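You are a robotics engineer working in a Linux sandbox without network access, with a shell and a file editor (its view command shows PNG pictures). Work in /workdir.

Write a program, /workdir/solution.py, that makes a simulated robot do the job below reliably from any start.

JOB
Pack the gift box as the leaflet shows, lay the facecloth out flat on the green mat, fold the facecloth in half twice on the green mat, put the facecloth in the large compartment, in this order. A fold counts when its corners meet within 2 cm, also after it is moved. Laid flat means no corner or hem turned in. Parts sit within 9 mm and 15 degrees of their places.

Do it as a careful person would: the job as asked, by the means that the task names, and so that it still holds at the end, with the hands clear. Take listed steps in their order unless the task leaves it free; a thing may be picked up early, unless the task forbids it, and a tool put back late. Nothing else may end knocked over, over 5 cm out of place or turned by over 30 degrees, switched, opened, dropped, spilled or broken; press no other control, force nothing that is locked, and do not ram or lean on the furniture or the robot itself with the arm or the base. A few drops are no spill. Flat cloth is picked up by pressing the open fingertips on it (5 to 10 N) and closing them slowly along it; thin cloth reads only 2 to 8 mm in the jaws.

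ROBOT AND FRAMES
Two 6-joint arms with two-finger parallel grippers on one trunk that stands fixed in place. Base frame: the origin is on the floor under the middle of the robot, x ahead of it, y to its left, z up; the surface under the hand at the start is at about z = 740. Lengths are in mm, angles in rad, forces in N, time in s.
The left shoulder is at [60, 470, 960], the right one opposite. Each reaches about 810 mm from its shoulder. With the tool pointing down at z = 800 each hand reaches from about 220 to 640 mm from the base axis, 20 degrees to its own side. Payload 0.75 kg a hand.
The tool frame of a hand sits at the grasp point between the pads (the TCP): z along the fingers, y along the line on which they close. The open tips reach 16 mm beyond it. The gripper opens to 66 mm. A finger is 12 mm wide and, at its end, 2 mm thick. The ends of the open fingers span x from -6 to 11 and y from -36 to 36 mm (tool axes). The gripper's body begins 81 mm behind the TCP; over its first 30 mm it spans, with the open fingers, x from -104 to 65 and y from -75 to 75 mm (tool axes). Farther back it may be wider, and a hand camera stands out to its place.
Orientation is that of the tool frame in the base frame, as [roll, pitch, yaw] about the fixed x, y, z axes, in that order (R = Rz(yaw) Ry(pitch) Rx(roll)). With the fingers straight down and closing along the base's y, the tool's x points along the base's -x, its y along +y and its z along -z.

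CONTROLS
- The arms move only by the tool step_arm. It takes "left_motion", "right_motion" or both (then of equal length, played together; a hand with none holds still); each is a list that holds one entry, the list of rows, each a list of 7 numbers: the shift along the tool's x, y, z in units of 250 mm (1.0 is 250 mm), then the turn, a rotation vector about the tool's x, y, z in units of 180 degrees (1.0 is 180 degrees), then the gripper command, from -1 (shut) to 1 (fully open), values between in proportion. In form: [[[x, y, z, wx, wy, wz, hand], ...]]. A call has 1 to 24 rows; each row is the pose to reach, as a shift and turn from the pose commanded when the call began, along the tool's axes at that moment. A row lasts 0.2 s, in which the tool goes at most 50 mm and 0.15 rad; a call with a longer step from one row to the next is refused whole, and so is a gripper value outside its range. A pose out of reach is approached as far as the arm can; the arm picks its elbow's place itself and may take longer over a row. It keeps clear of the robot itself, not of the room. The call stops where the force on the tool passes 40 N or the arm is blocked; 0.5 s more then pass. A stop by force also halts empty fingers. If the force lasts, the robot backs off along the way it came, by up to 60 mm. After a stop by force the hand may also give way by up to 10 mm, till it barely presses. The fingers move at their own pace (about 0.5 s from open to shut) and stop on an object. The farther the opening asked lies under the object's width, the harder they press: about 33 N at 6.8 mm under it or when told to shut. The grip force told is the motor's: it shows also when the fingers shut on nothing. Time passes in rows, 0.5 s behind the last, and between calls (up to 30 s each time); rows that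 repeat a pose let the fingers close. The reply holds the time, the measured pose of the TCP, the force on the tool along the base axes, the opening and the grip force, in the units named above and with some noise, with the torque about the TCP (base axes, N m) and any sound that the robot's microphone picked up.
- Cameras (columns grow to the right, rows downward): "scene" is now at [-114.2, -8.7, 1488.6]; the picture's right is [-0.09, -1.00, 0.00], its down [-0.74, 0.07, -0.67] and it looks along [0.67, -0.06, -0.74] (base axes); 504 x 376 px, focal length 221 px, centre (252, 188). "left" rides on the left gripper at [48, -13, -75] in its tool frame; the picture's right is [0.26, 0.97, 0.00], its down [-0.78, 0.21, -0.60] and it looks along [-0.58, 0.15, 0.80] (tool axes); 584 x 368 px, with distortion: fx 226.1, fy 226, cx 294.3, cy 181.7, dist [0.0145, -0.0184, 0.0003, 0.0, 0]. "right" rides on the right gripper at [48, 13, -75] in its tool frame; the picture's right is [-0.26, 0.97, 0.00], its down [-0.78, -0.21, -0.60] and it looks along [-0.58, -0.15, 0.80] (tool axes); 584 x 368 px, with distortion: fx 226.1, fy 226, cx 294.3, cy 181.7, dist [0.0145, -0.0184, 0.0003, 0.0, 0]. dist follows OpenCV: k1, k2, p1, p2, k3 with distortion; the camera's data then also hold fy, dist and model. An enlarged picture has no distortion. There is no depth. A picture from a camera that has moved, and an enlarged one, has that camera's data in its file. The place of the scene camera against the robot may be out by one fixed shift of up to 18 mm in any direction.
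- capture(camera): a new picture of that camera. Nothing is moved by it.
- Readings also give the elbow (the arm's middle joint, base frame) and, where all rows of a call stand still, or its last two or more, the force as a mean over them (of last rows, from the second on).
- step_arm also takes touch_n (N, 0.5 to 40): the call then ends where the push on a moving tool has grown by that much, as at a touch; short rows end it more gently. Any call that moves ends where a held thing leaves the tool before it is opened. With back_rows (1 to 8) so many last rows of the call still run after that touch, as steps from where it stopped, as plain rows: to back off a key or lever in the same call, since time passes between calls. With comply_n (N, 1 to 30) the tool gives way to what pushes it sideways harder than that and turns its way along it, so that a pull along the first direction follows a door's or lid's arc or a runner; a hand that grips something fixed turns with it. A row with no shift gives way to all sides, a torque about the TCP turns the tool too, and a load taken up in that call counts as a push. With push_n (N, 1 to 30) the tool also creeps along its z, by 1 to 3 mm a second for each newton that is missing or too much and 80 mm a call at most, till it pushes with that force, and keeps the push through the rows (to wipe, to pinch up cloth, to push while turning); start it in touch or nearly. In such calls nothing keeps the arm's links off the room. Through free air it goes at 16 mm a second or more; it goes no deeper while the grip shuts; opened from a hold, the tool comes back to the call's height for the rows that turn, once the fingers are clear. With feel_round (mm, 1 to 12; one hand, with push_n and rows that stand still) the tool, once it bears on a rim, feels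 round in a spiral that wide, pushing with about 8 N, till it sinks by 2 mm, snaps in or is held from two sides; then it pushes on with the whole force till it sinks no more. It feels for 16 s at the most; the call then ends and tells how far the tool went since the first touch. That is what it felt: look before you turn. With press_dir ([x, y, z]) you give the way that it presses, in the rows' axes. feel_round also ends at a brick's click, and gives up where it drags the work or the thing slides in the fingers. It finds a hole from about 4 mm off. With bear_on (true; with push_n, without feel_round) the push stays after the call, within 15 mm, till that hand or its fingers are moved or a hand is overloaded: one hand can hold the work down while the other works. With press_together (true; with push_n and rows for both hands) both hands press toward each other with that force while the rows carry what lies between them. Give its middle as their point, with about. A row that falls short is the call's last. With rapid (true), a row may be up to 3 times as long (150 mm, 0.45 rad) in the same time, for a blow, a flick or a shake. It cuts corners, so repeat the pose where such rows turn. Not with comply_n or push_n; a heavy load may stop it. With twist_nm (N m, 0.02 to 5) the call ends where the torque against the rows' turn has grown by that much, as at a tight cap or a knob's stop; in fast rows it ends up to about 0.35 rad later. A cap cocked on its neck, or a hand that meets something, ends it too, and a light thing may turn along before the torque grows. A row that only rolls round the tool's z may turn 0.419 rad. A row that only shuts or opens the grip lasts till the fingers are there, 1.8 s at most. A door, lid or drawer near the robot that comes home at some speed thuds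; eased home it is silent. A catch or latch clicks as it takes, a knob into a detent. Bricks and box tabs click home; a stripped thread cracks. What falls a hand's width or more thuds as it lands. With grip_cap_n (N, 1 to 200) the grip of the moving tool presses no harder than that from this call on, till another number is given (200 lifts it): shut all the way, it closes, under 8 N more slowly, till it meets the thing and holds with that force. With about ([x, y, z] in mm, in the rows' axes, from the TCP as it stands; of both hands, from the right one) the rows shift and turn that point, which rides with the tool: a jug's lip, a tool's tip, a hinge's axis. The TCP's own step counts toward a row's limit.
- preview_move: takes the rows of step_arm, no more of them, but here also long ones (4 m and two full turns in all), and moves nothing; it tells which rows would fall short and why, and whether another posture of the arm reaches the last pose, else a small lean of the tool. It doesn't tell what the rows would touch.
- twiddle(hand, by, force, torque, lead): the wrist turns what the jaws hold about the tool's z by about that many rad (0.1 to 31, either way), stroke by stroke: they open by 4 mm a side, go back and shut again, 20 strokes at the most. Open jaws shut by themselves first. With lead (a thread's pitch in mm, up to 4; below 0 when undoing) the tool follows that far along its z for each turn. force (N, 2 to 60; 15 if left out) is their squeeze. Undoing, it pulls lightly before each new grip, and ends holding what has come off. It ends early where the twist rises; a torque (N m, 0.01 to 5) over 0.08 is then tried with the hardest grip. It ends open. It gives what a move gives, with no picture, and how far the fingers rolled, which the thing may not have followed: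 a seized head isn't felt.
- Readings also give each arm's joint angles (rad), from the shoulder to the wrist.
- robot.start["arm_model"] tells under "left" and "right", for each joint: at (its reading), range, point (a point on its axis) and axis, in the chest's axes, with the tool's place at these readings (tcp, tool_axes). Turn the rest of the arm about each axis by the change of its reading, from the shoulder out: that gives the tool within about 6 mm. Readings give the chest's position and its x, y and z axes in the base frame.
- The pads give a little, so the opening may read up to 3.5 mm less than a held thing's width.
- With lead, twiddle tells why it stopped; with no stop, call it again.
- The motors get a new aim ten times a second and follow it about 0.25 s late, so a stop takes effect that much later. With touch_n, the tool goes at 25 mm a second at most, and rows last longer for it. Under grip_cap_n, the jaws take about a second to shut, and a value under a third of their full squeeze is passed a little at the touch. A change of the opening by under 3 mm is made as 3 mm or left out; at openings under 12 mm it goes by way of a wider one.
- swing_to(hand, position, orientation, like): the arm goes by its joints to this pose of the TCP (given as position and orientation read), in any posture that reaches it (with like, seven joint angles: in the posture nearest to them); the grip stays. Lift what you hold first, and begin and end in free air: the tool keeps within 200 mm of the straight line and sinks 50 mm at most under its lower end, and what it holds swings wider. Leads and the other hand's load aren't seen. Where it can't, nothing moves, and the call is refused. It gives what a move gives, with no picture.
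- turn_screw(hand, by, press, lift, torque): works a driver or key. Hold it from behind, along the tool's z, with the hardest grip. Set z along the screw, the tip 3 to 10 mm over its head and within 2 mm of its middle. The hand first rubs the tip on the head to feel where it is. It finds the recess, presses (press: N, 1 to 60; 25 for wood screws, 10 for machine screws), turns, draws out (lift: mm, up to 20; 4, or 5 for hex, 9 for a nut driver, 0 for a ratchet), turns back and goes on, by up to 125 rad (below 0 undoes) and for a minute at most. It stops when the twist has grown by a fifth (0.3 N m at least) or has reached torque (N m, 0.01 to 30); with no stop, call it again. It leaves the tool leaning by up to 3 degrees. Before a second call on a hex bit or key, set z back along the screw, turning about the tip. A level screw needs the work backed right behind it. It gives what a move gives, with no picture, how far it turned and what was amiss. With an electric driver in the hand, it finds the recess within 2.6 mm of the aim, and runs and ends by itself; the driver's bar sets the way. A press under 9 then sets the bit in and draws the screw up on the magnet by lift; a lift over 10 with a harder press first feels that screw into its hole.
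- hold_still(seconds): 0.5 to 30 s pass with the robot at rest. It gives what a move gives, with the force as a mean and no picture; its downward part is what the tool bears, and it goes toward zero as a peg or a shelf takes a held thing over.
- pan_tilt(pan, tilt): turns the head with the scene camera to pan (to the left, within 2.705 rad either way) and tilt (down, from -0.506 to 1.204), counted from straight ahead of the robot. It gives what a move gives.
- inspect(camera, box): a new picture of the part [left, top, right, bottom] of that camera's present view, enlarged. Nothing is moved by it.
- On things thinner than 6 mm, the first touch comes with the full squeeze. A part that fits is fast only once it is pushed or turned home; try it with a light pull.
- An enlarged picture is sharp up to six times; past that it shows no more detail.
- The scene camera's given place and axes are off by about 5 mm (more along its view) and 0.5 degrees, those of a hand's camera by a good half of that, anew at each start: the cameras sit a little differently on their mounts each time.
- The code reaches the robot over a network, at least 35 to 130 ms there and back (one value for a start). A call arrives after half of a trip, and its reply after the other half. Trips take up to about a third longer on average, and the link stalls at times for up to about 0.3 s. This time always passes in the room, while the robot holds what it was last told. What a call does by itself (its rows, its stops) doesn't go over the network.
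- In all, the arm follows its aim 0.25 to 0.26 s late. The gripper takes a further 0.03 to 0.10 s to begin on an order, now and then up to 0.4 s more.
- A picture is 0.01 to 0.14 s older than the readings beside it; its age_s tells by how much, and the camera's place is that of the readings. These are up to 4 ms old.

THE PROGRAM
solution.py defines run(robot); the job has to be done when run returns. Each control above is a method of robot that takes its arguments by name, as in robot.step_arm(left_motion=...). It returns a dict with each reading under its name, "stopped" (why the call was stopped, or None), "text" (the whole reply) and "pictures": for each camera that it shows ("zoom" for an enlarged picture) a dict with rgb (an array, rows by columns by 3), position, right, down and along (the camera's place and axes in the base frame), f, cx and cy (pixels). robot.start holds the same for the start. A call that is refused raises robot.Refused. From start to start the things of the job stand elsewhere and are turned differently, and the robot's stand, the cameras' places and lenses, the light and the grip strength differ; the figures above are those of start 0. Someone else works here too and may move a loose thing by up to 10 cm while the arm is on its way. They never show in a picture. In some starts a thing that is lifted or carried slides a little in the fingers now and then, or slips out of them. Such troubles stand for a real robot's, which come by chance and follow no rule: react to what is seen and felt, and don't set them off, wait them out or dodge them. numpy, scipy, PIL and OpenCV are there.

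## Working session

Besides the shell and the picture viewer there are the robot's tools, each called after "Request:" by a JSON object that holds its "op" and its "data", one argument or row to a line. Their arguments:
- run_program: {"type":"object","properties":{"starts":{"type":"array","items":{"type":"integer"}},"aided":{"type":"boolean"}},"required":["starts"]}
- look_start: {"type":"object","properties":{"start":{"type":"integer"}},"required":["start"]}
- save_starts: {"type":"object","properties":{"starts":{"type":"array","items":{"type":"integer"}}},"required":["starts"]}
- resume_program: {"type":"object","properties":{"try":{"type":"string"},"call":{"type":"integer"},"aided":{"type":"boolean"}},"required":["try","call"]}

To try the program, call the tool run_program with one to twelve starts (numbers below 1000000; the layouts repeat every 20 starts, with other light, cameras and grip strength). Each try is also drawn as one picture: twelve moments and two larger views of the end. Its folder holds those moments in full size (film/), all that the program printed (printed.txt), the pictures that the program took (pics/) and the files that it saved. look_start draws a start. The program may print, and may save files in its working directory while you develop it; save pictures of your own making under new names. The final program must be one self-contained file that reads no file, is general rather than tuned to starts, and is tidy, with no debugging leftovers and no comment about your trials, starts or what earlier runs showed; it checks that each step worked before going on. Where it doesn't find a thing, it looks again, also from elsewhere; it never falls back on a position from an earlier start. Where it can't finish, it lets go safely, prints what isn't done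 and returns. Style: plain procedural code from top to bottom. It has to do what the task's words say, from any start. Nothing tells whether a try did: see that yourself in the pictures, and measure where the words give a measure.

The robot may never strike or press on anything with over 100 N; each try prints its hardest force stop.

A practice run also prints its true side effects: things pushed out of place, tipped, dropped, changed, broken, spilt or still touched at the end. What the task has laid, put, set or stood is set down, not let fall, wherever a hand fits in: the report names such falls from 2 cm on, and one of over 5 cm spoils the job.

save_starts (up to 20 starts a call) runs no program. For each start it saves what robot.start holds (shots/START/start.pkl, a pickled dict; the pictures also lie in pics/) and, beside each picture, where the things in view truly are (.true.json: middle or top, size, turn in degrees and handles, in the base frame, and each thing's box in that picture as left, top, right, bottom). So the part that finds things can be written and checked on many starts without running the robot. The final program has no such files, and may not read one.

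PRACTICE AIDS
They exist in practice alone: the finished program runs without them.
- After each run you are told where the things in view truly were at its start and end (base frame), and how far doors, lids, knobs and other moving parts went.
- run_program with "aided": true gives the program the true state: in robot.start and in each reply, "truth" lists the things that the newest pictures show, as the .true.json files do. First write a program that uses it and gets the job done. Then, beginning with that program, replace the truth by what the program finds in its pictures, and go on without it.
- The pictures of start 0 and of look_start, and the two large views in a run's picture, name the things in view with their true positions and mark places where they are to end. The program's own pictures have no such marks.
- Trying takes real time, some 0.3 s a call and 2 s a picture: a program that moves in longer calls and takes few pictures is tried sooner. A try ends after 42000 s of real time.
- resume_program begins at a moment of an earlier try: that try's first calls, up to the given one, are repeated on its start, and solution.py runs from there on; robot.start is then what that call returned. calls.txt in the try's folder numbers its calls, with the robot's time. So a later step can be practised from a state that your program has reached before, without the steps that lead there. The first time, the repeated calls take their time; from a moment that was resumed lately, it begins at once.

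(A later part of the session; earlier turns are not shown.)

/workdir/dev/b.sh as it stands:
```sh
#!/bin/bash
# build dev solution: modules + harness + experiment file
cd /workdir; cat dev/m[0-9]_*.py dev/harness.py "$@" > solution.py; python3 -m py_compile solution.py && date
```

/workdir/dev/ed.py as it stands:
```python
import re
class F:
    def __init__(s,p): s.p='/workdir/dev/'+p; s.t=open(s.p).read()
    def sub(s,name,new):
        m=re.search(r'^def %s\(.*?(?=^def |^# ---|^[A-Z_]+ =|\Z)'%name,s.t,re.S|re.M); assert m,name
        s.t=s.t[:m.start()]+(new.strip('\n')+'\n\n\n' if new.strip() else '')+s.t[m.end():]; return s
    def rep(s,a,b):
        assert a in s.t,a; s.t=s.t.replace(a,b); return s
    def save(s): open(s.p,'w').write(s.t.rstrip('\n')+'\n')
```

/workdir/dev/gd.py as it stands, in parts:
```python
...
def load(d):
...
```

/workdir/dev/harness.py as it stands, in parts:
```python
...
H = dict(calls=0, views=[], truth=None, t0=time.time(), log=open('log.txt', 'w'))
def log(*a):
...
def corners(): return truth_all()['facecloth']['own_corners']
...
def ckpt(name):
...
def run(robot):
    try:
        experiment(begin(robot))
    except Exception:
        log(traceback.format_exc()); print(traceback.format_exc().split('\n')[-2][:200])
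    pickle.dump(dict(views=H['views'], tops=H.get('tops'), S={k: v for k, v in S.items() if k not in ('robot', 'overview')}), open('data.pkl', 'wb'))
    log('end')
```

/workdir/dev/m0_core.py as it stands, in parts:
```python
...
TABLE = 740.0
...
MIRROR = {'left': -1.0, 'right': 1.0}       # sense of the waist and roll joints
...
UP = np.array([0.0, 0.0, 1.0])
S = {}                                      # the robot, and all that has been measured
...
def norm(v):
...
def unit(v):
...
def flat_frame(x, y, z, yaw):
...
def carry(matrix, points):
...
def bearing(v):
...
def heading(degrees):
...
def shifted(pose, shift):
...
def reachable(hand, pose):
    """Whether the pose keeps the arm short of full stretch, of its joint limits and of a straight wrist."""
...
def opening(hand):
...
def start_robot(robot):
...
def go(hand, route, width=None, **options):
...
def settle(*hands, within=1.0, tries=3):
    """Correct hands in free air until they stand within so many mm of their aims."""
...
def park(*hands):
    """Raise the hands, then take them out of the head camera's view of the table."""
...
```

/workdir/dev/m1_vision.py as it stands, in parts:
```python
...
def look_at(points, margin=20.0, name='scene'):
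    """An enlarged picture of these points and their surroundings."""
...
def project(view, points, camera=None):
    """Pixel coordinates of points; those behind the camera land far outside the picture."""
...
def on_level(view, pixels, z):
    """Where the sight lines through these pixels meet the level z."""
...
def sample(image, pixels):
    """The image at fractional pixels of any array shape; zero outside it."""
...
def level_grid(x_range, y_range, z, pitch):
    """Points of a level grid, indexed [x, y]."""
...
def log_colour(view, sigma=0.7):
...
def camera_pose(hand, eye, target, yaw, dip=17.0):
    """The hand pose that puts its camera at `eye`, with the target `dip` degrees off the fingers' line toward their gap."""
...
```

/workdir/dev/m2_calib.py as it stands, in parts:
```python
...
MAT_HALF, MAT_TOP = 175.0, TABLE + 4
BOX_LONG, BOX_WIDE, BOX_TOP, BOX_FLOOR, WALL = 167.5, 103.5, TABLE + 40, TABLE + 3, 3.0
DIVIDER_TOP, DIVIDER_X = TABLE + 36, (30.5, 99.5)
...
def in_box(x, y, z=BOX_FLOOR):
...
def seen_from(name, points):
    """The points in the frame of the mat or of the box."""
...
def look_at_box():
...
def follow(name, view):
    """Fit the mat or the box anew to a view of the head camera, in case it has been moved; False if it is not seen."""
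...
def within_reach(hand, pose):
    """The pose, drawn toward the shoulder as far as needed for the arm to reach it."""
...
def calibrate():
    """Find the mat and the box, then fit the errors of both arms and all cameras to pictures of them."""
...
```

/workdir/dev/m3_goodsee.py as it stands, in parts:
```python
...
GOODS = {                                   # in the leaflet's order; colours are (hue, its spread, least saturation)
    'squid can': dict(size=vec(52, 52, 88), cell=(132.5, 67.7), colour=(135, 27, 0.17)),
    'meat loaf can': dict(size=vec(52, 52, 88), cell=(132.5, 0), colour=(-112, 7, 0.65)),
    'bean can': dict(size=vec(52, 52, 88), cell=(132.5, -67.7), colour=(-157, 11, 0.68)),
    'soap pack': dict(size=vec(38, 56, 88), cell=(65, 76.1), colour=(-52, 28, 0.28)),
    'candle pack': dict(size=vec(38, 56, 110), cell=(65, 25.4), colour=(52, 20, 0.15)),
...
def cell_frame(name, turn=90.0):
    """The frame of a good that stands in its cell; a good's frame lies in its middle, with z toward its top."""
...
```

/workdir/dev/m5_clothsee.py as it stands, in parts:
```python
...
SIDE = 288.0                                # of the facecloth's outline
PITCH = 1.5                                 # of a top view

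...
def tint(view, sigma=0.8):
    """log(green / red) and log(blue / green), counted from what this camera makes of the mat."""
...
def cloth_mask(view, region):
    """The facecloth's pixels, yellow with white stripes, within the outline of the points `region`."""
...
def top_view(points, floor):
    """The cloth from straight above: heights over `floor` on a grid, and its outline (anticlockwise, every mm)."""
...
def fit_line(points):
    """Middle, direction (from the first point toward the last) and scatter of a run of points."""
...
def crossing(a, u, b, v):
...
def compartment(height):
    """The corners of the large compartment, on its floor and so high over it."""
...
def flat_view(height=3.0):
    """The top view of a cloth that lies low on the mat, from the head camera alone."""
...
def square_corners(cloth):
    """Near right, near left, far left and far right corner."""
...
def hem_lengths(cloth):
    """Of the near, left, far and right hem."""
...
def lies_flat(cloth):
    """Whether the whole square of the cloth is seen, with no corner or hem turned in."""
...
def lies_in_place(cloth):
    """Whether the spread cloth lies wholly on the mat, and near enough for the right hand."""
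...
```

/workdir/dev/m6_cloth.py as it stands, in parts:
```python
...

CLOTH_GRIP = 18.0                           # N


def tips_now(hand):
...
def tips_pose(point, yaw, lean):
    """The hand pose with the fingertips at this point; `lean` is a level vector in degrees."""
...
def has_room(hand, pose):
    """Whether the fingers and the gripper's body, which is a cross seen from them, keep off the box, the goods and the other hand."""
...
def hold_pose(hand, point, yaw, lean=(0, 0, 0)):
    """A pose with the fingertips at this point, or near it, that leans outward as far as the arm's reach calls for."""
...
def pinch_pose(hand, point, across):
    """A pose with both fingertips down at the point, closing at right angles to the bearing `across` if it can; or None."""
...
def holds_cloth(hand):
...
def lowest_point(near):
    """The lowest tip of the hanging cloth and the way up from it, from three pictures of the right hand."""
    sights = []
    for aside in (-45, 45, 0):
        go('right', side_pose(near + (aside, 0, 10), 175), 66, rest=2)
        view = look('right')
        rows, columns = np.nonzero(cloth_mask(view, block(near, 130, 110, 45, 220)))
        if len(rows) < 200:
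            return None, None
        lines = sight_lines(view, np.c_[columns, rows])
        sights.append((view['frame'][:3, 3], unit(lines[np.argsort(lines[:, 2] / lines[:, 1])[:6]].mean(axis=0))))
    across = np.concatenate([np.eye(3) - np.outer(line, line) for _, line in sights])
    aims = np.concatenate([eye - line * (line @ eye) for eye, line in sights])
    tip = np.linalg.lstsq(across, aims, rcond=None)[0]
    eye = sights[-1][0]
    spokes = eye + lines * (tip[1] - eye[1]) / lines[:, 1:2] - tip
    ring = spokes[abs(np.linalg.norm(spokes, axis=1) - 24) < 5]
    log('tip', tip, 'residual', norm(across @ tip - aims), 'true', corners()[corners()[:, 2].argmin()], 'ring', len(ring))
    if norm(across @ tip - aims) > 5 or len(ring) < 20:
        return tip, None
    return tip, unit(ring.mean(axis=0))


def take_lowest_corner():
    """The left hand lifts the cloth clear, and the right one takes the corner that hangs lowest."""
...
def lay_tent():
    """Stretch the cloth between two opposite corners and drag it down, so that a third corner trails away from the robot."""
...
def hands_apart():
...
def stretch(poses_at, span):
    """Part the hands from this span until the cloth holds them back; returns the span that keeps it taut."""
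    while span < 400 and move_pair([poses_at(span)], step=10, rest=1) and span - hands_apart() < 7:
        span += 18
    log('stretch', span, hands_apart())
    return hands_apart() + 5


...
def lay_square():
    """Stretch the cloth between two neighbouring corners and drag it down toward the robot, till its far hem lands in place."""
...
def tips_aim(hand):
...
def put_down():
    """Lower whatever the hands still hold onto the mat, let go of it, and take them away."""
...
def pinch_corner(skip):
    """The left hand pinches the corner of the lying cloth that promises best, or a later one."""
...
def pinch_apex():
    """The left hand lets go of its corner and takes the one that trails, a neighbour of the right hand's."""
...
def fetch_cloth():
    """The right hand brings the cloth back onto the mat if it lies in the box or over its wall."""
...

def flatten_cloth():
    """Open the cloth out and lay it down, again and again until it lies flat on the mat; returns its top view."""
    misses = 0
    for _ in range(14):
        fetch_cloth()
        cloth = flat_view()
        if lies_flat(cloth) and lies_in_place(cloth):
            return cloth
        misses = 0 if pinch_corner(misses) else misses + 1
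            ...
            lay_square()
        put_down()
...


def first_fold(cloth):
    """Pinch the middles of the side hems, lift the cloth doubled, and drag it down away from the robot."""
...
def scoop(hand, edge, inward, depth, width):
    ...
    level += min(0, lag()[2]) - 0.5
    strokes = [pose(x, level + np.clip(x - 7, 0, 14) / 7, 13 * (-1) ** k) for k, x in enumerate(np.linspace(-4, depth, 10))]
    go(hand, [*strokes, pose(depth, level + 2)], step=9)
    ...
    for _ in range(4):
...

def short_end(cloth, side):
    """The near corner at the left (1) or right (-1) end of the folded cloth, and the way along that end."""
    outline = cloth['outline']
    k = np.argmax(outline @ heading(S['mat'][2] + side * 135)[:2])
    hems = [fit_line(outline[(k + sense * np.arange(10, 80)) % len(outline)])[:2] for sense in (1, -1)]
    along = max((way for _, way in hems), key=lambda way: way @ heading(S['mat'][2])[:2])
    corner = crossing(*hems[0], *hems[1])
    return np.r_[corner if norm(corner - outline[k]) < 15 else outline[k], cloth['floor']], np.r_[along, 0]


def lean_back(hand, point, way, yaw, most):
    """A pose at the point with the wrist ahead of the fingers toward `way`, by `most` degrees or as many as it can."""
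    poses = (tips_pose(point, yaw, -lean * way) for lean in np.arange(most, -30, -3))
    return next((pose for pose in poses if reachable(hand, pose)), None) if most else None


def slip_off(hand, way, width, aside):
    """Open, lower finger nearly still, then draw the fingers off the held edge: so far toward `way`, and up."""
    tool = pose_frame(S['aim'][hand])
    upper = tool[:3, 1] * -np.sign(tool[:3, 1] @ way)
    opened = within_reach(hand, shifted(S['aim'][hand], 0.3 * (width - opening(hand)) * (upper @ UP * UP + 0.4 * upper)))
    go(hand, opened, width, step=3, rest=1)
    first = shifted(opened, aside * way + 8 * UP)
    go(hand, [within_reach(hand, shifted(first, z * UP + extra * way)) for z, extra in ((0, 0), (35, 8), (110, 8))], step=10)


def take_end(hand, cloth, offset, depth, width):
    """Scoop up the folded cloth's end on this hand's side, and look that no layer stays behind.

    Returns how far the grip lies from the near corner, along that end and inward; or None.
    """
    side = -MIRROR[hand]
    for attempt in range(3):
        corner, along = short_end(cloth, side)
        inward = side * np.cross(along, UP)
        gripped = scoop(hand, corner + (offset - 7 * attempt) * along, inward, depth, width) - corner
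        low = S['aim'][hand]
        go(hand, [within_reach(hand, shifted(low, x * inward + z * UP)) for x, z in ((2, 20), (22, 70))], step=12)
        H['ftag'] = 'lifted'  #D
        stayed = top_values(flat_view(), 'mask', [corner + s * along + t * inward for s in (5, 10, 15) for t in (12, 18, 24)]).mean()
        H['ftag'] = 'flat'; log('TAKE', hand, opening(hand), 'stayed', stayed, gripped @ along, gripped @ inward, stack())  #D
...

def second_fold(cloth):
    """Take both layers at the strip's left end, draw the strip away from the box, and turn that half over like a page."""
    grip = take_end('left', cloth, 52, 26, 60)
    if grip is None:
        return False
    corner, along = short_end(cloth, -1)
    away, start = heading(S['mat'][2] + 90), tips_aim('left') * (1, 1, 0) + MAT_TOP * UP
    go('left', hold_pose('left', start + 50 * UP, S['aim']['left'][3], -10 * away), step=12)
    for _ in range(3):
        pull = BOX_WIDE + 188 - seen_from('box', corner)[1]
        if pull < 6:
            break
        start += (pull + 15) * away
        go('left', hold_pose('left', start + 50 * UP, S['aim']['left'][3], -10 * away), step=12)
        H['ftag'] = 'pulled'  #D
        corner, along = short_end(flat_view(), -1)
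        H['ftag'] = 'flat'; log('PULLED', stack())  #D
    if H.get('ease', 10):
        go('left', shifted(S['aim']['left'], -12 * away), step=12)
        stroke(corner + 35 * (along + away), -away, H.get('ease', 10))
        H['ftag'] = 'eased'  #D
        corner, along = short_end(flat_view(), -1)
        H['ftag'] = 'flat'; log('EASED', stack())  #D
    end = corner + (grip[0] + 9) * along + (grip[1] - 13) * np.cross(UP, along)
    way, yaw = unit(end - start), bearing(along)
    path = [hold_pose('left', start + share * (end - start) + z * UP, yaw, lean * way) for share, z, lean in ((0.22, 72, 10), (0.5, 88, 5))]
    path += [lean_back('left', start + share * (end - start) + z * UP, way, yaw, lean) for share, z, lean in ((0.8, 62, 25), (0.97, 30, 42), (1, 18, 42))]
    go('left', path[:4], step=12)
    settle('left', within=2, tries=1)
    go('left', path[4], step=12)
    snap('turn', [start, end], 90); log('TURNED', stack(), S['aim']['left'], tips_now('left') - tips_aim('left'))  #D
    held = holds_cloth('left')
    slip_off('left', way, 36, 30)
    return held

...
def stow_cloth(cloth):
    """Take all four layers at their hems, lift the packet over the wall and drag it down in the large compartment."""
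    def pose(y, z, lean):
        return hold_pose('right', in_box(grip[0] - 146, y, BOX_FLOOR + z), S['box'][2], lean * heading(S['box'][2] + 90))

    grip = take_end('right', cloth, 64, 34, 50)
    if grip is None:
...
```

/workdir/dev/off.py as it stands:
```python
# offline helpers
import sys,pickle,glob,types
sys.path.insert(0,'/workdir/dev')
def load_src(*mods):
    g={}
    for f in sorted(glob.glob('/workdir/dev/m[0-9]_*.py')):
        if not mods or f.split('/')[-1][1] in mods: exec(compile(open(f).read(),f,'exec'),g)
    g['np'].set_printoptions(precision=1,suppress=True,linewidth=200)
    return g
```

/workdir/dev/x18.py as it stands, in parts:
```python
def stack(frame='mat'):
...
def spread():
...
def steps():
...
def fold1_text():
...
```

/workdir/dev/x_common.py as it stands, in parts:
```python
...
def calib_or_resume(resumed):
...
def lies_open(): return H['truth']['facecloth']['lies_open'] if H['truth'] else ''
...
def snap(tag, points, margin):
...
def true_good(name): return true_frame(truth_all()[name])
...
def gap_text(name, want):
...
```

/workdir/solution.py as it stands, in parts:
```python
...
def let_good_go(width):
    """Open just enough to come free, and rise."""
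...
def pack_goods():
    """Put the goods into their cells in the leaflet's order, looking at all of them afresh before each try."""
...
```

View /workdir/v/a.png

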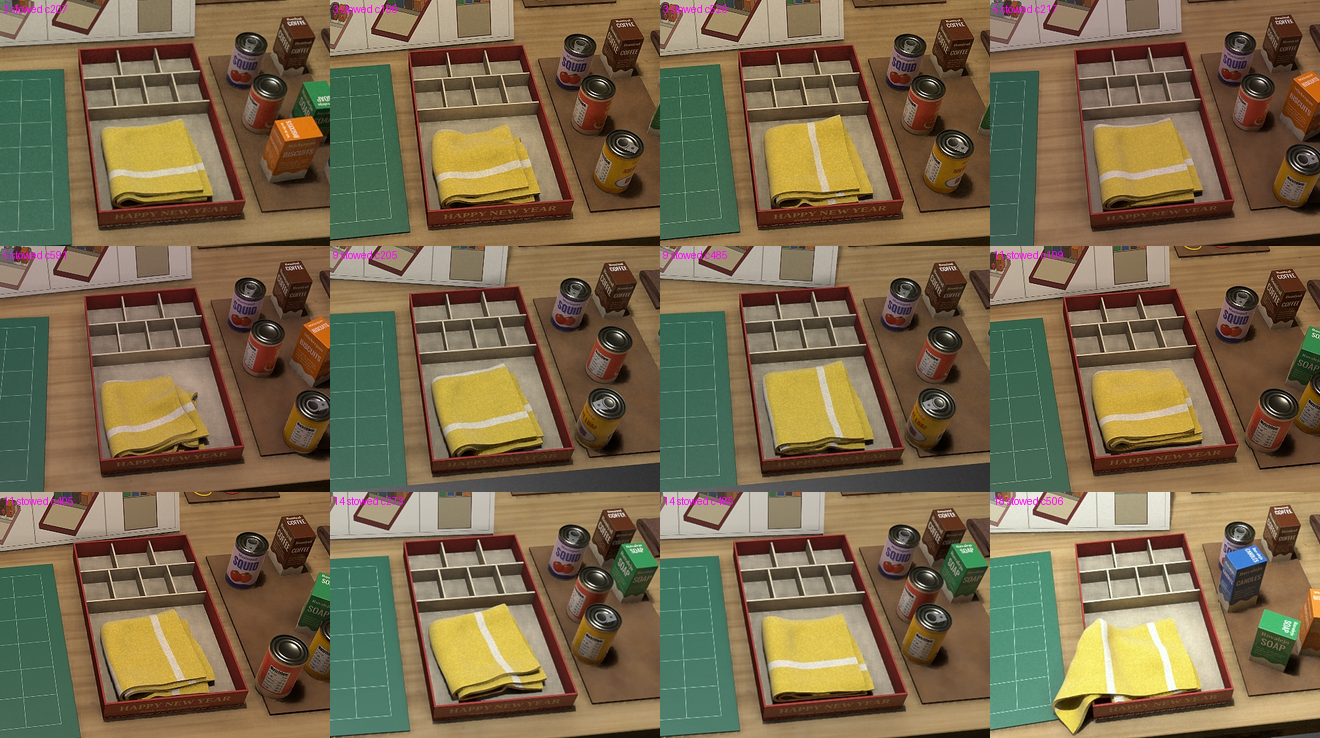

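```bash
cd /workdir/dev; cp m6_cloth.py m6_cloth.049.bak; cat > /tmp/e.py <<'EOF'
from ed import F
f=F('m5_clothsee.py')
f.t+='''

def short_end(cloth, side):
    """The near corner at the left (1) or right (-1) end of the folded cloth, the way along that end, and its length.

    The hems lie loose there, so the corner is counted back from the fold on the far side.
    """
    outline = cloth['outline']
    k = np.argmax(outline @ heading(S['mat'][2] + side * 135)[:2])
    hems = [fit_line(outline[(k + sense * np.arange(10, 80)) % len(outline)])[:2] for sense in (1, -1)]
    along = max((way for _, way in hems), key=lambda way: way @ heading(S['mat'][2])[:2])
    corner = crossing(*hems[0], *hems[1])
    corner = corner if norm(corner - outline[k]) < 15 else outline[k]
    ahead, inward = (outline - corner) @ along, (outline - corner) @ along[::-1] * 0 + (outline - corner) @ (side * along[::-1] * (1, -1))
    fold = ahead[(ahead > 100) & (abs(inward - 45) < 25)]
    length = np.median(fold) if len(fold) else 0.0
    return np.r_[corner + (length - HALF if len(fold) else 0) * along, cloth['floor']], np.r_[along, 0], length


def is_strip(cloth):
    """Whether the outline is that of a cloth folded once, hem on hem."""
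    return 0.5 < cloth['area'] / SIDE ** 2 < 0.58 and all(138 < short_end(cloth, side)[2] < 160 for side in (-1, 1))


def is_packet(cloth):
    return 0.24 < cloth['area'] / SIDE ** 2 < 0.33


def lies_in_compartment():
    """Whether the head camera sees a packet in the large compartment, and nothing of it over the walls."""
    region = [in_box(x, y, z) for x in (-BOX_LONG - 40, DIVIDER_X[0]) for y in (-BOX_WIDE - 60, BOX_WIDE + 60) for z in (TABLE, BOX_TOP + 20)]
    view = look_at(region, 0)
    rows, columns = np.nonzero(cloth_mask(view, region))
    if len(rows) < 300:
        return False
    cloth = top_view(seen_from('box', on_level(view, np.c_[columns, rows], BOX_FLOOR + 15)), BOX_FLOOR)
    low, high = compartment(0)[[0, -1]]
    log('boxed area %.3f' % (cloth['area'] / SIDE ** 2), cloth['outline'].min(axis=0), cloth['outline'].max(axis=0))  #D
    return is_packet(cloth) and bool(np.all(abs(cloth['outline'] - (-67.5, 0)) < (97 + 6, BOX_WIDE + 6)))


def layer_corners(views, place):
    """The corners (x, y, z) of the folded cloth's layers, in a frame whose axes run along its hems, near its origin.

    Seen from outside, hems are dark and the face above them is bright: a corner is where all views show such a right angle.
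    """
    heights, span, pitch, score = np.arange(2, 32, 1.5), (-30, 70), 0.5, 1.0
    grids = np.array([carry(place, level_grid(span, span, z, pitch)) for z in heights])
    for view in views:
        pixels, hems = project(view, grids), []
        level = ndimage.gaussian_filter(sample(log_colour(view)[..., 0], pixels), (0, 1.3, 1.3))
        for across, along in ((1, 2), (2, 1)):
            run = ndimage.uniform_filter1d(np.clip(np.gradient(level, axis=across) / 0.08, 0, 1), 16, axis=along)
            hems.append(np.roll(run, -9, along) - 0.5 * np.roll(run, 12, along))
        yellow = ndimage.uniform_filter(sample(tint(view)[..., 1] < -0.3, pixels), (0, 4, 4))
        score = score * np.maximum(np.minimum(*hems) * np.roll(yellow, (-4, -4), (1, 2)), 0) ** (1 / len(views))
    score = ndimage.gaussian_filter(score, (0.7, 1, 1))
    best = score.max(axis=0)
    found = np.argwhere((best == ndimage.maximum_filter(best, 11)) & (best > 0.34))
    return np.c_[span[0] + pitch * found, heights[score.argmax(axis=0)[tuple(found.T)]]]
'''
f.rep("(outline - corner) @ along[::-1] * 0 + ","").rep("    low, high = compartment(0)[[0, -1]]\n","")
f.rep("PITCH = 1.5 ","HALF = 147.0                                # from its corners to a fold\nPITCH = 1.5 ")
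f.save()

f=F('m6_cloth.py')
f.sub('short_end','').sub('stroke','')
f.rep("""    log('tip', tip, 'residual', norm(across @ tip - aims), 'true', corners()[corners()[:, 2].argmin()], 'ring', len(ring))""","""    log('tip', tip, 'residual', norm(across @ tip - aims), 'ring', len(ring))  #D""")
f.rep("    log('stretch', span, hands_apart())\n","    log('stretch', span, hands_apart())  #D\n")
f.sub('flatten_cloth','''
def stroke(hand, spot, way, travel):
    """Press the shut fingers on the cloth at this spot and slide it so far toward `way`."""
    pose = pinch_pose(hand, spot - UP, bearing(way) + 90)
    if pose is None or not go(hand, [within_reach(hand, shifted(pose, z * UP)) for z in (130, 40)], 0, step=40, turn=7.5):
        return
    settle(hand, within=2, tries=1)
    go(hand, pose, step=8, rest=1)
    start, reach = tips_now(hand), travel + 4
    for _ in range(3):
        go(hand, within_reach(hand, shifted(pose, reach * way)), step=5)
        slid = (tips_now(hand) - start) @ way
        log('stroke', tips_now(hand) - start, start - spot, S['reply'][hand + '_ft_force'])  #D
        if slid > travel - 2:
            break
        reach += min(8, travel - slid)
    go(hand, [within_reach(hand, shifted(pose, slid * way + z * UP)) for z in (0, 30, 110)], step=12)
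    S['width'][hand] = 66.0
    park(hand)


def smooth_corner(cloth):
    """Where a ridge shortens the hems at a near corner, slide that corner out to their full length; False if there is none."""
    near_right, near_left, far_left, far_right = square_corners(cloth)
    slack = np.maximum(0, SIDE - 2 - hem_lengths(cloth))
    hand, corner, beside, behind, side_slack = 'right', near_right, near_left, far_right, slack[3]
    if slack[1] > max(slack[3], 8):
        hand, corner, beside, behind, side_slack = 'left', near_left, near_right, far_left, slack[1]
    outward_hems = unit(corner - beside), unit(corner - behind)
    shift = slack[0] * outward_hems[0] + side_slack * outward_hems[1]
    if cloth['area'] < 0.88 * SIDE ** 2 or slack[2] > 12 or not 10 < norm(shift) < 60:
        return False
    log('SMOOTH', hand, shift)  #D
    stroke(hand, corner - 17 * sum(outward_hems), unit(shift), norm(shift))
    return True


def flatten_cloth():
    """Open the cloth out and lay it down, again and again until it lies flat on the mat; returns its top view."""
    misses = strokes = 0
    while S['reply']['clock'] < PATIENCE:
        fetch_cloth()
        cloth = flat_view()
        if lies_flat(cloth) and lies_in_place(cloth):
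            return cloth
        if strokes < 2 and not lies_flat(cloth) and smooth_corner(cloth):
            strokes += 1
            continue
        misses, strokes = 0 if pinch_corner(misses) else misses + 1, 0
        if not misses and take_lowest_corner() and lay_tent() and pinch_apex():
            lay_square()
        put_down()
    raise RuntimeError('the facecloth would not lie flat')
''')
f.rep("CLOTH_GRIP = 18.0                           # N","CLOTH_GRIP = 18.0                           # N\nPATIENCE = 6000.0                           # s; the cloth is not taken up anew after this time\nCORNERS_MEET = 18.0                         # 20 mm, less what a measurement may be out")
f.rep("13 * (-1) ** k)","13 * MIRROR[hand] * (-1) ** k)")
f.rep("corner, along = short_end(cloth, side)\n","corner, along, _ = short_end(cloth, side)\n")
f.sub('second_fold','''
def second_fold(cloth):
    """Take both layers at the strip's left end, draw the strip away from the box, and turn that half over like a page.

    Returns where the lower half's corners lie, or None.
    """
    grip = take_end('left', cloth, 51, 26, 60)
    if grip is None:
        return None
    corner, along, _ = short_end(cloth, -1)
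    away, start = heading(S['mat'][2] + 90), tips_aim('left') * (1, 1, 0) + MAT_TOP * UP
    go('left', hold_pose('left', start + 50 * UP, S['aim']['left'][3], -10 * away), step=12)
    for _ in range(3):
        pull = BOX_WIDE + 188 - seen_from('box', corner)[1]
        if pull < 6:
            break
        start += (pull + 15) * away
        go('left', hold_pose('left', start + 50 * UP, S['aim']['left'][3], -10 * away), step=12)
        H['ftag'] = 'pulled'  #D
        corner, along, _ = short_end(flat_view(), -1)
        H['ftag'] = 'flat'; log('PULLED', stack(), 'corner', seen_from('mat', corner), bearing(along) - S['mat'][2])  #D
    inward = np.cross(UP, along)
    end = corner + (grip[0] - 3) * along + (grip[1] - 3.5) * inward
    way, yaw = unit(end - start), bearing(along)
    path = [hold_pose('left', start + share * (end - start) + z * UP, yaw, lean * way) for share, z, lean in ((0.22, 72, 10), (0.5, 88, 5))]
    path += [lean_back('left', start + share * (end - start) + z * UP, way, yaw, lean) for share, z, lean in ((0.8, 62, 25), (0.97, 30, 42), (1, 18, 42))]
    go('left', path[:4], step=12)
    settle('left', within=2, tries=1)
    go('left', path[4], step=12)
    snap('turn', [start, end], 90); log('TURNED', stack(), S['aim']['left'], tips_now('left') - tips_aim('left'))  #D
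    held = holds_cloth('left')
    slip_off('left', way, 36, 30)
    return corner + 3 * inward if held else None
''')
f.sub('lean_back','''
def lean_back(hand, point, way, yaw, most):
    """A pose at the point with the wrist ahead of the fingers toward `way`, by `most` degrees or as many as it can."""
    poses = (tips_pose(point, yaw, -lean * way) for lean in np.arange(most, -30, -3))
    return next((pose for pose in poses if reachable(hand, pose)), hold_pose(hand, point, yaw))
''')
f.t=f.t.rstrip('\n')+'''


def corner_spread(corner, yaw, hidden):
    """How far apart the packet's corners lie: those that the right hand's camera finds near `corner`, and any that may be hidden."""
    target, views = corner + (15, 15, 12), []
    for turn, slant in ((20, 30), (45, 38), (70, 30)):
        toward_eye = np.cos(np.radians(slant)) * UP - np.sin(np.radians(slant)) * heading(yaw + turn)
        poses = (camera_pose('right', target + reach * toward_eye, target, yaw + 60 + spin, 12)
                 for reach, spin in itertools.product((210, 250, 300), (0, -30, 30, -60, 60)))
        pose = next((pose for pose in poses if reachable('right', pose) and has_room('right', pose)), None)
        if pose is not None:
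            go('right', [pose] if views else [within_reach('right', shifted(pose, 50 * UP)), pose], 66, step=40, rest=2)
            views.append(look_at(target, 60, 'right'))
    park('right')
    place = flat_frame(*corner[:2], MAT_TOP, yaw)
    found = layer_corners(views, place) if len(views) > 1 else []
    if H['truth']: log('LAYERS', np.round(found).astype(int).tolist(), 'true', np.round(sorted(carry(np.linalg.inv(place), corners()), key=lambda p: p[2])).astype(int).tolist(), 'hidden', [carry(np.linalg.inv(place), p)[:2] for p in hidden])  #D
    else: log('LAYERS', np.round(found).astype(int).tolist())  #D
    H.setdefault('spreads', []).append(dict(views=views, place=place, hidden=hidden, truth=corners() if H['truth'] else None, call=H['calls']))  #D
    if len(found) < 2 or found[:, 2].max() < 17:
        return np.inf
    return distance.pdist(np.array([*carry(place, found), *hidden])[:, :2]).max()


def fold_and_stow(cloth):
    """One go at both folds and at the box, with a look after each; True if the packet then lies there with its corners together."""
    folded = first_fold(cloth)
    put_down()
    H['ftag'] = 'fold1'  #D
    strip = flat_view()
    H['ftag'] = 'flat'; log('STACK1', folded, is_strip(strip), fold1_text(), stack(), [round(short_end(strip, side)[2]) for side in (-1, 1)])  #D
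    if not (folded and is_strip(strip)):
        return False
    ckpt('fold1_%d' % H['calls'])  #D
    follow('box', look_at_box())
    lower_corners = second_fold(strip)
    put_down()
    H['ftag'] = 'fold2'  #D
    packet = flat_view()
    H['ftag'] = 'flat'; log('STACK2', lower_corners is not None, is_packet(packet), steps())  #D
    if lower_corners is None or not is_packet(packet):
        return False
    apart = corner_spread(short_end(packet, -1)[0], S['mat'][2], [lower_corners])
    log('SPREAD mat %.1f' % apart, spread())  #D
    if apart > CORNERS_MEET and not H.get('always'):
        return False
    ckpt('fold2_%d' % H['calls'])  #D
    follow('box', look_at_box())
    stowed = stow_cloth(flat_view())
    put_down()
    H['tag'] = 'stowed'  #D
    if not (stowed and follow('box', look_at_box()) and lies_in_compartment()):
        H['tag'] = None; log('STACK3', False, steps())  #D
        return False
    H['tag'] = None; log('STACK3', True, steps())  #D
    inside = corner_spread(in_box(-140, -64), S['box'][2], [])
    log('SPREAD box %.1f' % inside, spread())  #D
    return max(apart, inside) <= CORNERS_MEET
'''
f.save()

open('/workdir/dev/m7_run.py','w').write('''

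# ---------------------------------------------------------------- the job

def let_go_safely():
    """Lower whatever the hands still hold until it rests, let go of it, and take them away."""
    if S['width']['right'] < 5 and opening('right') > 25:
        go('right', shifted(S['aim']['right'], (TABLE + 25 - S['aim']['right'][2]) * UP), step=8, touch_n=10)
        let_good_go(opening('right'))
    put_down()


def run(robot):
    start_robot(robot)
    undone = ['packing the gift box', 'laying the facecloth flat', 'folding it twice', 'putting it in the large compartment']
    try:
        calibrate()
        pack_goods()
        del undone[0]
        while not fold_and_stow(flatten_cloth()):
            print('The corners of the facecloth do not meet, so it is laid out and folded anew.')
        print('Done: the gift box is packed, and the facecloth lies in it, folded twice.')
    except (RuntimeError, robot.Refused) as trouble:
        print(f'Not done: {", ".join(undone)}. Reason: {trouble}.')
        let_go_safely()
''')
EOF
PYTHONPATH=. python3 /tmp/e.py; grep -n "log(" m[2-4]*.py | grep -v '#D' | cut -c1-120
```

```text
m2_calib.py:70:        level, tint = np.log(profile[..., 0] + 8), profile[..., 1]
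m2_calib.py:179:        log(name, place - S[name], close, len(match[0]))
m3_goodsee.py:281:                log(' fit', name, round(scores[name], 2), gap_text(name, S['goods'][name]))
m3_goodsee.py:289:            log(' find', name, round(score, 2), gap_text(name, place))
m3_goodsee.py:304:    log(' placed', name, round(score, 2), gap_text(name, place), 'cell', gap_text(name, cell))
m4_goods.py:126:    log('hover', name, round(score, 2), gap_text(name, start))
m4_goods.py:138:    log('gripped', opening('right'), S['reply']['right_finger_force'])
m4_goods.py:149:        log('  seen', doubt, round(score, 2), fitted[:3, 3] - place[:3, 3], 'err', gap_text(name, fitted
m4_goods.py:170:            log('  down', gap, tool_now('right')[:3, 3] - S['aim']['right'][:3])
```

```bash
cd /workdir/dev; sed -i -E '/^\s*log\(/{/#D$/!s/$/  #D/}' m2_calib.py m3_goodsee.py m4_goods.py; sed -i "s/tops=H.get('tops'), /tops=H.get('tops'), spreads=H.get('spreads'), /" harness.py
cat > x22.py <<'EOF'
def experiment(resumed):
    calib_or_resume(resumed); H['limit'] = 4200; H['always'] = True; out = []
    if not resumed:
        H['tag'] = 'g'; pack_goods(); H['tag'] = None
        for n in GOODS: log('final', n, gap_text(n, cell_frame(n)))
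        out += [gap_text(n, cell_frame(n)) for n in GOODS if norm(true_good(n)[:3, 3] - cell_frame(n)[:3, 3]) > 6]; ckpt('goods')
    H['watch'] = True
    try:
        while True:
            cloth = flatten_cloth(); log('ACCEPT', lies_open(), stack()); ckpt('fine_%d' % H['calls']); out.append(int(fold_and_stow(cloth)))
    finally: print(out)
EOF
cat > final.sh <<'EOF'
#!/bin/bash
# build the final program: modules without the lines marked #D
cd /workdir; cat dev/m[0-9]_*.py | grep -v '#D$' > ${1:-solution.py}; python3 -m py_compile ${1:-solution.py} && wc -l ${1:-solution.py}; grep -nE "\blog\(|H\[|H\.get|snap\(|ckpt" ${1:-solution.py} | grep -v 'np\.log'
EOF
chmod +x final.sh; ./final.sh /tmp/final.py; python3 -m pyflakes /tmp/final.py 2>&1 | head
cat > t42.py <<'EOF'
from off import *
G=load_src(); globals().update(G); G['log']=print
for d in sorted(glob.glob('/workdir/runs/049_start*')):
    D=pickle.load(open(d+'/data.pkl','rb')); S.update(D['S']); tags={v['call']:v for v in D['views']}
    for t in D['tops']:
        c=t['cloth']; v=tags.get(t['call'])
        if not v: continue
        S['mat'],S['box']=v['mat'],v['box']
        if v['tag']=='fold1': print('strip',is_strip(c),[round(short_end(c,s)[2]) for s in (-1,1)],end=' ')
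        if v['tag']=='fold2': print('packet',is_packet(c),seen_from('mat',short_end(c,-1)[0])[:2]-seen_from('mat',t['truth']).min(0)[:2],end=' ')
    for v in D['views']:
        if v['tag']=='stowed':
            S['box']=v['box']; G['look_at']=lambda *a:v['view']; print(lies_in_compartment())
    vs=[v for v in D['views'] if v['tag']=='boxed']
    for k in range(0,len(vs),4):
        S['box']=vs[k]['box']; place=flat_frame(*in_box(-140,-64)[:2],744,S['box'][2]); print(np.round(layer_corners([v['view'] for v in vs[k+1:k+4]],place)).astype(int).tolist(),np.round(carry(np.linalg.inv(place),vs[k]['truth']['facecloth']['own_corners'])).astype(int).tolist())
EOF
python3 t42.py
```

```text
2186 /tmp/final.py
485:    """log(green / red): high on the mat, near zero on wood and cloth, low on the red box."""
1332:    """log(green / red) and log(blue / green), counted from what this camera makes of the mat."""
2153:    if apart > CORNERS_MEET and not H.get('always'):
python3.13: No module named pyflakes
strip True [149, 154] packet True [19.  -0.9] strip True [152, 151] packet True [22.1 -0.5] boxed area 0.286 [-143.2  -82.7] [16.2 82.3]
True
boxed area 0.294 [-150.6  -86.6] [17.3 82.2]
True
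[[4, 0, 5], [8, 10, 30], [13, -2, 14], [14, 12, 20]] [[14, -3, 13], [5, -2, 8], [18, 6, 2], [13, 11, 26]]
[[-6, 7, 5], [4, 2, 2], [12, -8, 10], [14, 9, 18]] [[5, 3, 2], [-5, 7, 5], [14, -8, 8], [13, 8, 19]]
strip True [154, 153] packet True [23.1  1.4] strip True [155, 145] packet True [8.4 0.3] boxed area 0.281 [-141.9  -88.4] [21.3 85.7]
True
boxed area 0.292 [-144.6  -82.1] [17.  82.9]
True
[[4, -4, 6], [14, -10, 12], [26, -2, 24]] [[14, -12, 15], [27, -3, 29], [14, 1, 2], [3, -4, 5]]
[[-6, 14, 20], [-5, 8, 5], [-3, -2, 14]] [[5, 12, 2], [-4, 12, 17], [-3, -3, 15], [-4, 7, 5]]
strip False [152, 135] packet True [17.4 -3.8] boxed area 0.371 [-193.6  -76.6] [ 11.3 162.8]
False
[[-3, 0, 6]] [[-47, 199, 1], [9, 12, 2], [-2, 1, 2], [-5, 8, 11]]
strip True [152, 143] packet True [18.1 -0.6] boxed area 0.281 [-146.6  -81.4] [15.5 80.6]
True
[[-2, 6, 5], [0, -3, 12], [6, 12, 23]] [[1, -3, 11], [-2, 6, 7], [8, 7, 2], [5, 11, 21]]
strip True [153, 153] packet True [33.6 -0.9] strip True [152, 150] packet True [25.  -1.3] boxed area 0.286 [-149.6  -80.2] [16.5 84.4]
True
boxed area 0.287 [-149.7  -84.1] [17.5 89.9]
True
[[-6, 8, 10], [2, -1, 17], [4, 4, 2], [11, 16, 23]] [[3, -1, 15], [-6, 8, 8], [4, 5, 4], [12, 14, 20]]
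[[-6, 18, 10], [6, -6, 10], [8, 14, 22]] [[6, -7, 9], [9, 14, 20], [10, 3, 2], [-7, 18, 9]]
strip True [151, 153] packet True [14.7 -0.8] strip True [152, 154] packet True [29.1 -0.4] boxed area 0.287 [-147.4  -82. ] [14.9 84.4]
True
boxed area 0.275 [-151.6  -76.7] [ 4.1 90.7]
True
[[-2, 11, 10], [8, 12, 22], [9, -4, 11]] [[9, -5, 10], [-3, 11, 8], [2, 19, 2], [8, 10, 20]]
[[-14, 18, 30], [-12, 30, 5], [-11, 54, 12], [-8, 10, 2], [-6, 24, 11], [6, 4, 22], [11, 22, 30], [62, 16, 26], [64, 8, 6]] [[6, 3, 19], [-9, 22, 19], [-7, 9, 2], [12, 21, 28]]
strip True [151, 146] packet True [7.8 3.1] strip True [154, 148] packet True [13.5  0.3] boxed area 0.293 [-153.4  -84.9] [16.9 84.5]
True
boxed area 0.288 [-149.7  -85. ] [14.8 78.5]
True
[[-2, -4, 10], [5, 6, 17], [8, -8, 14]] [[9, -7, 13], [-1, -4, 11], [6, 1, 2], [6, 5, 20]]
[[-6, 7, 6], [2, 8, 23], [4, -8, 12]] [[8, 3, 2], [-5, 8, 4], [6, -7, 9], [3, 9, 20]]
```

```bash
cd /workdir/dev; cat > /tmp/e.py <<'EOF'
from ed import F
f=F('m5_clothsee.py'); f.rep("(-30, 70), 0.5","(-40, 55), 0.5").save()
f=F('m6_cloth.py')
f.rep("corner + (15, 15, 12), []","corner + (5, 5, 12), []")
f.rep("corner_spread(short_end(packet, -1)[0], S['mat'][2], [lower_corners])","corner_spread(lower_corners, S['mat'][2], [lower_corners])")
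f.rep("    if apart > CORNERS_MEET and not H.get('always'):\n","    apart = 0 if H.get('always') else apart  #D\n    if apart > CORNERS_MEET:\n")
f.rep("""    inside = corner_spread(in_box(-140, -64), S['box'][2], [])
    log('SPREAD box %.1f' % inside, spread())  #D
    return max(apart, inside) <= CORNERS_MEET""","""    apart = corner_spread(in_box(-135, -58), S['box'][2], [])
    log('SPREAD box %.1f' % apart, spread())  #D
    return apart <= CORNERS_MEET""")
f.rep("grip[0] - 146","grip[0] - 135").rep("take_end('right', cloth, 64, 34, 50)","take_end('right', cloth, 53, 34, 50)")
f.save()
EOF
PYTHONPATH=. python3 /tmp/e.py; cd ..; dev/b.sh dev/x_common.py dev/x18.py dev/x22.py
```

```text
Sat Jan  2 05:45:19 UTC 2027
```

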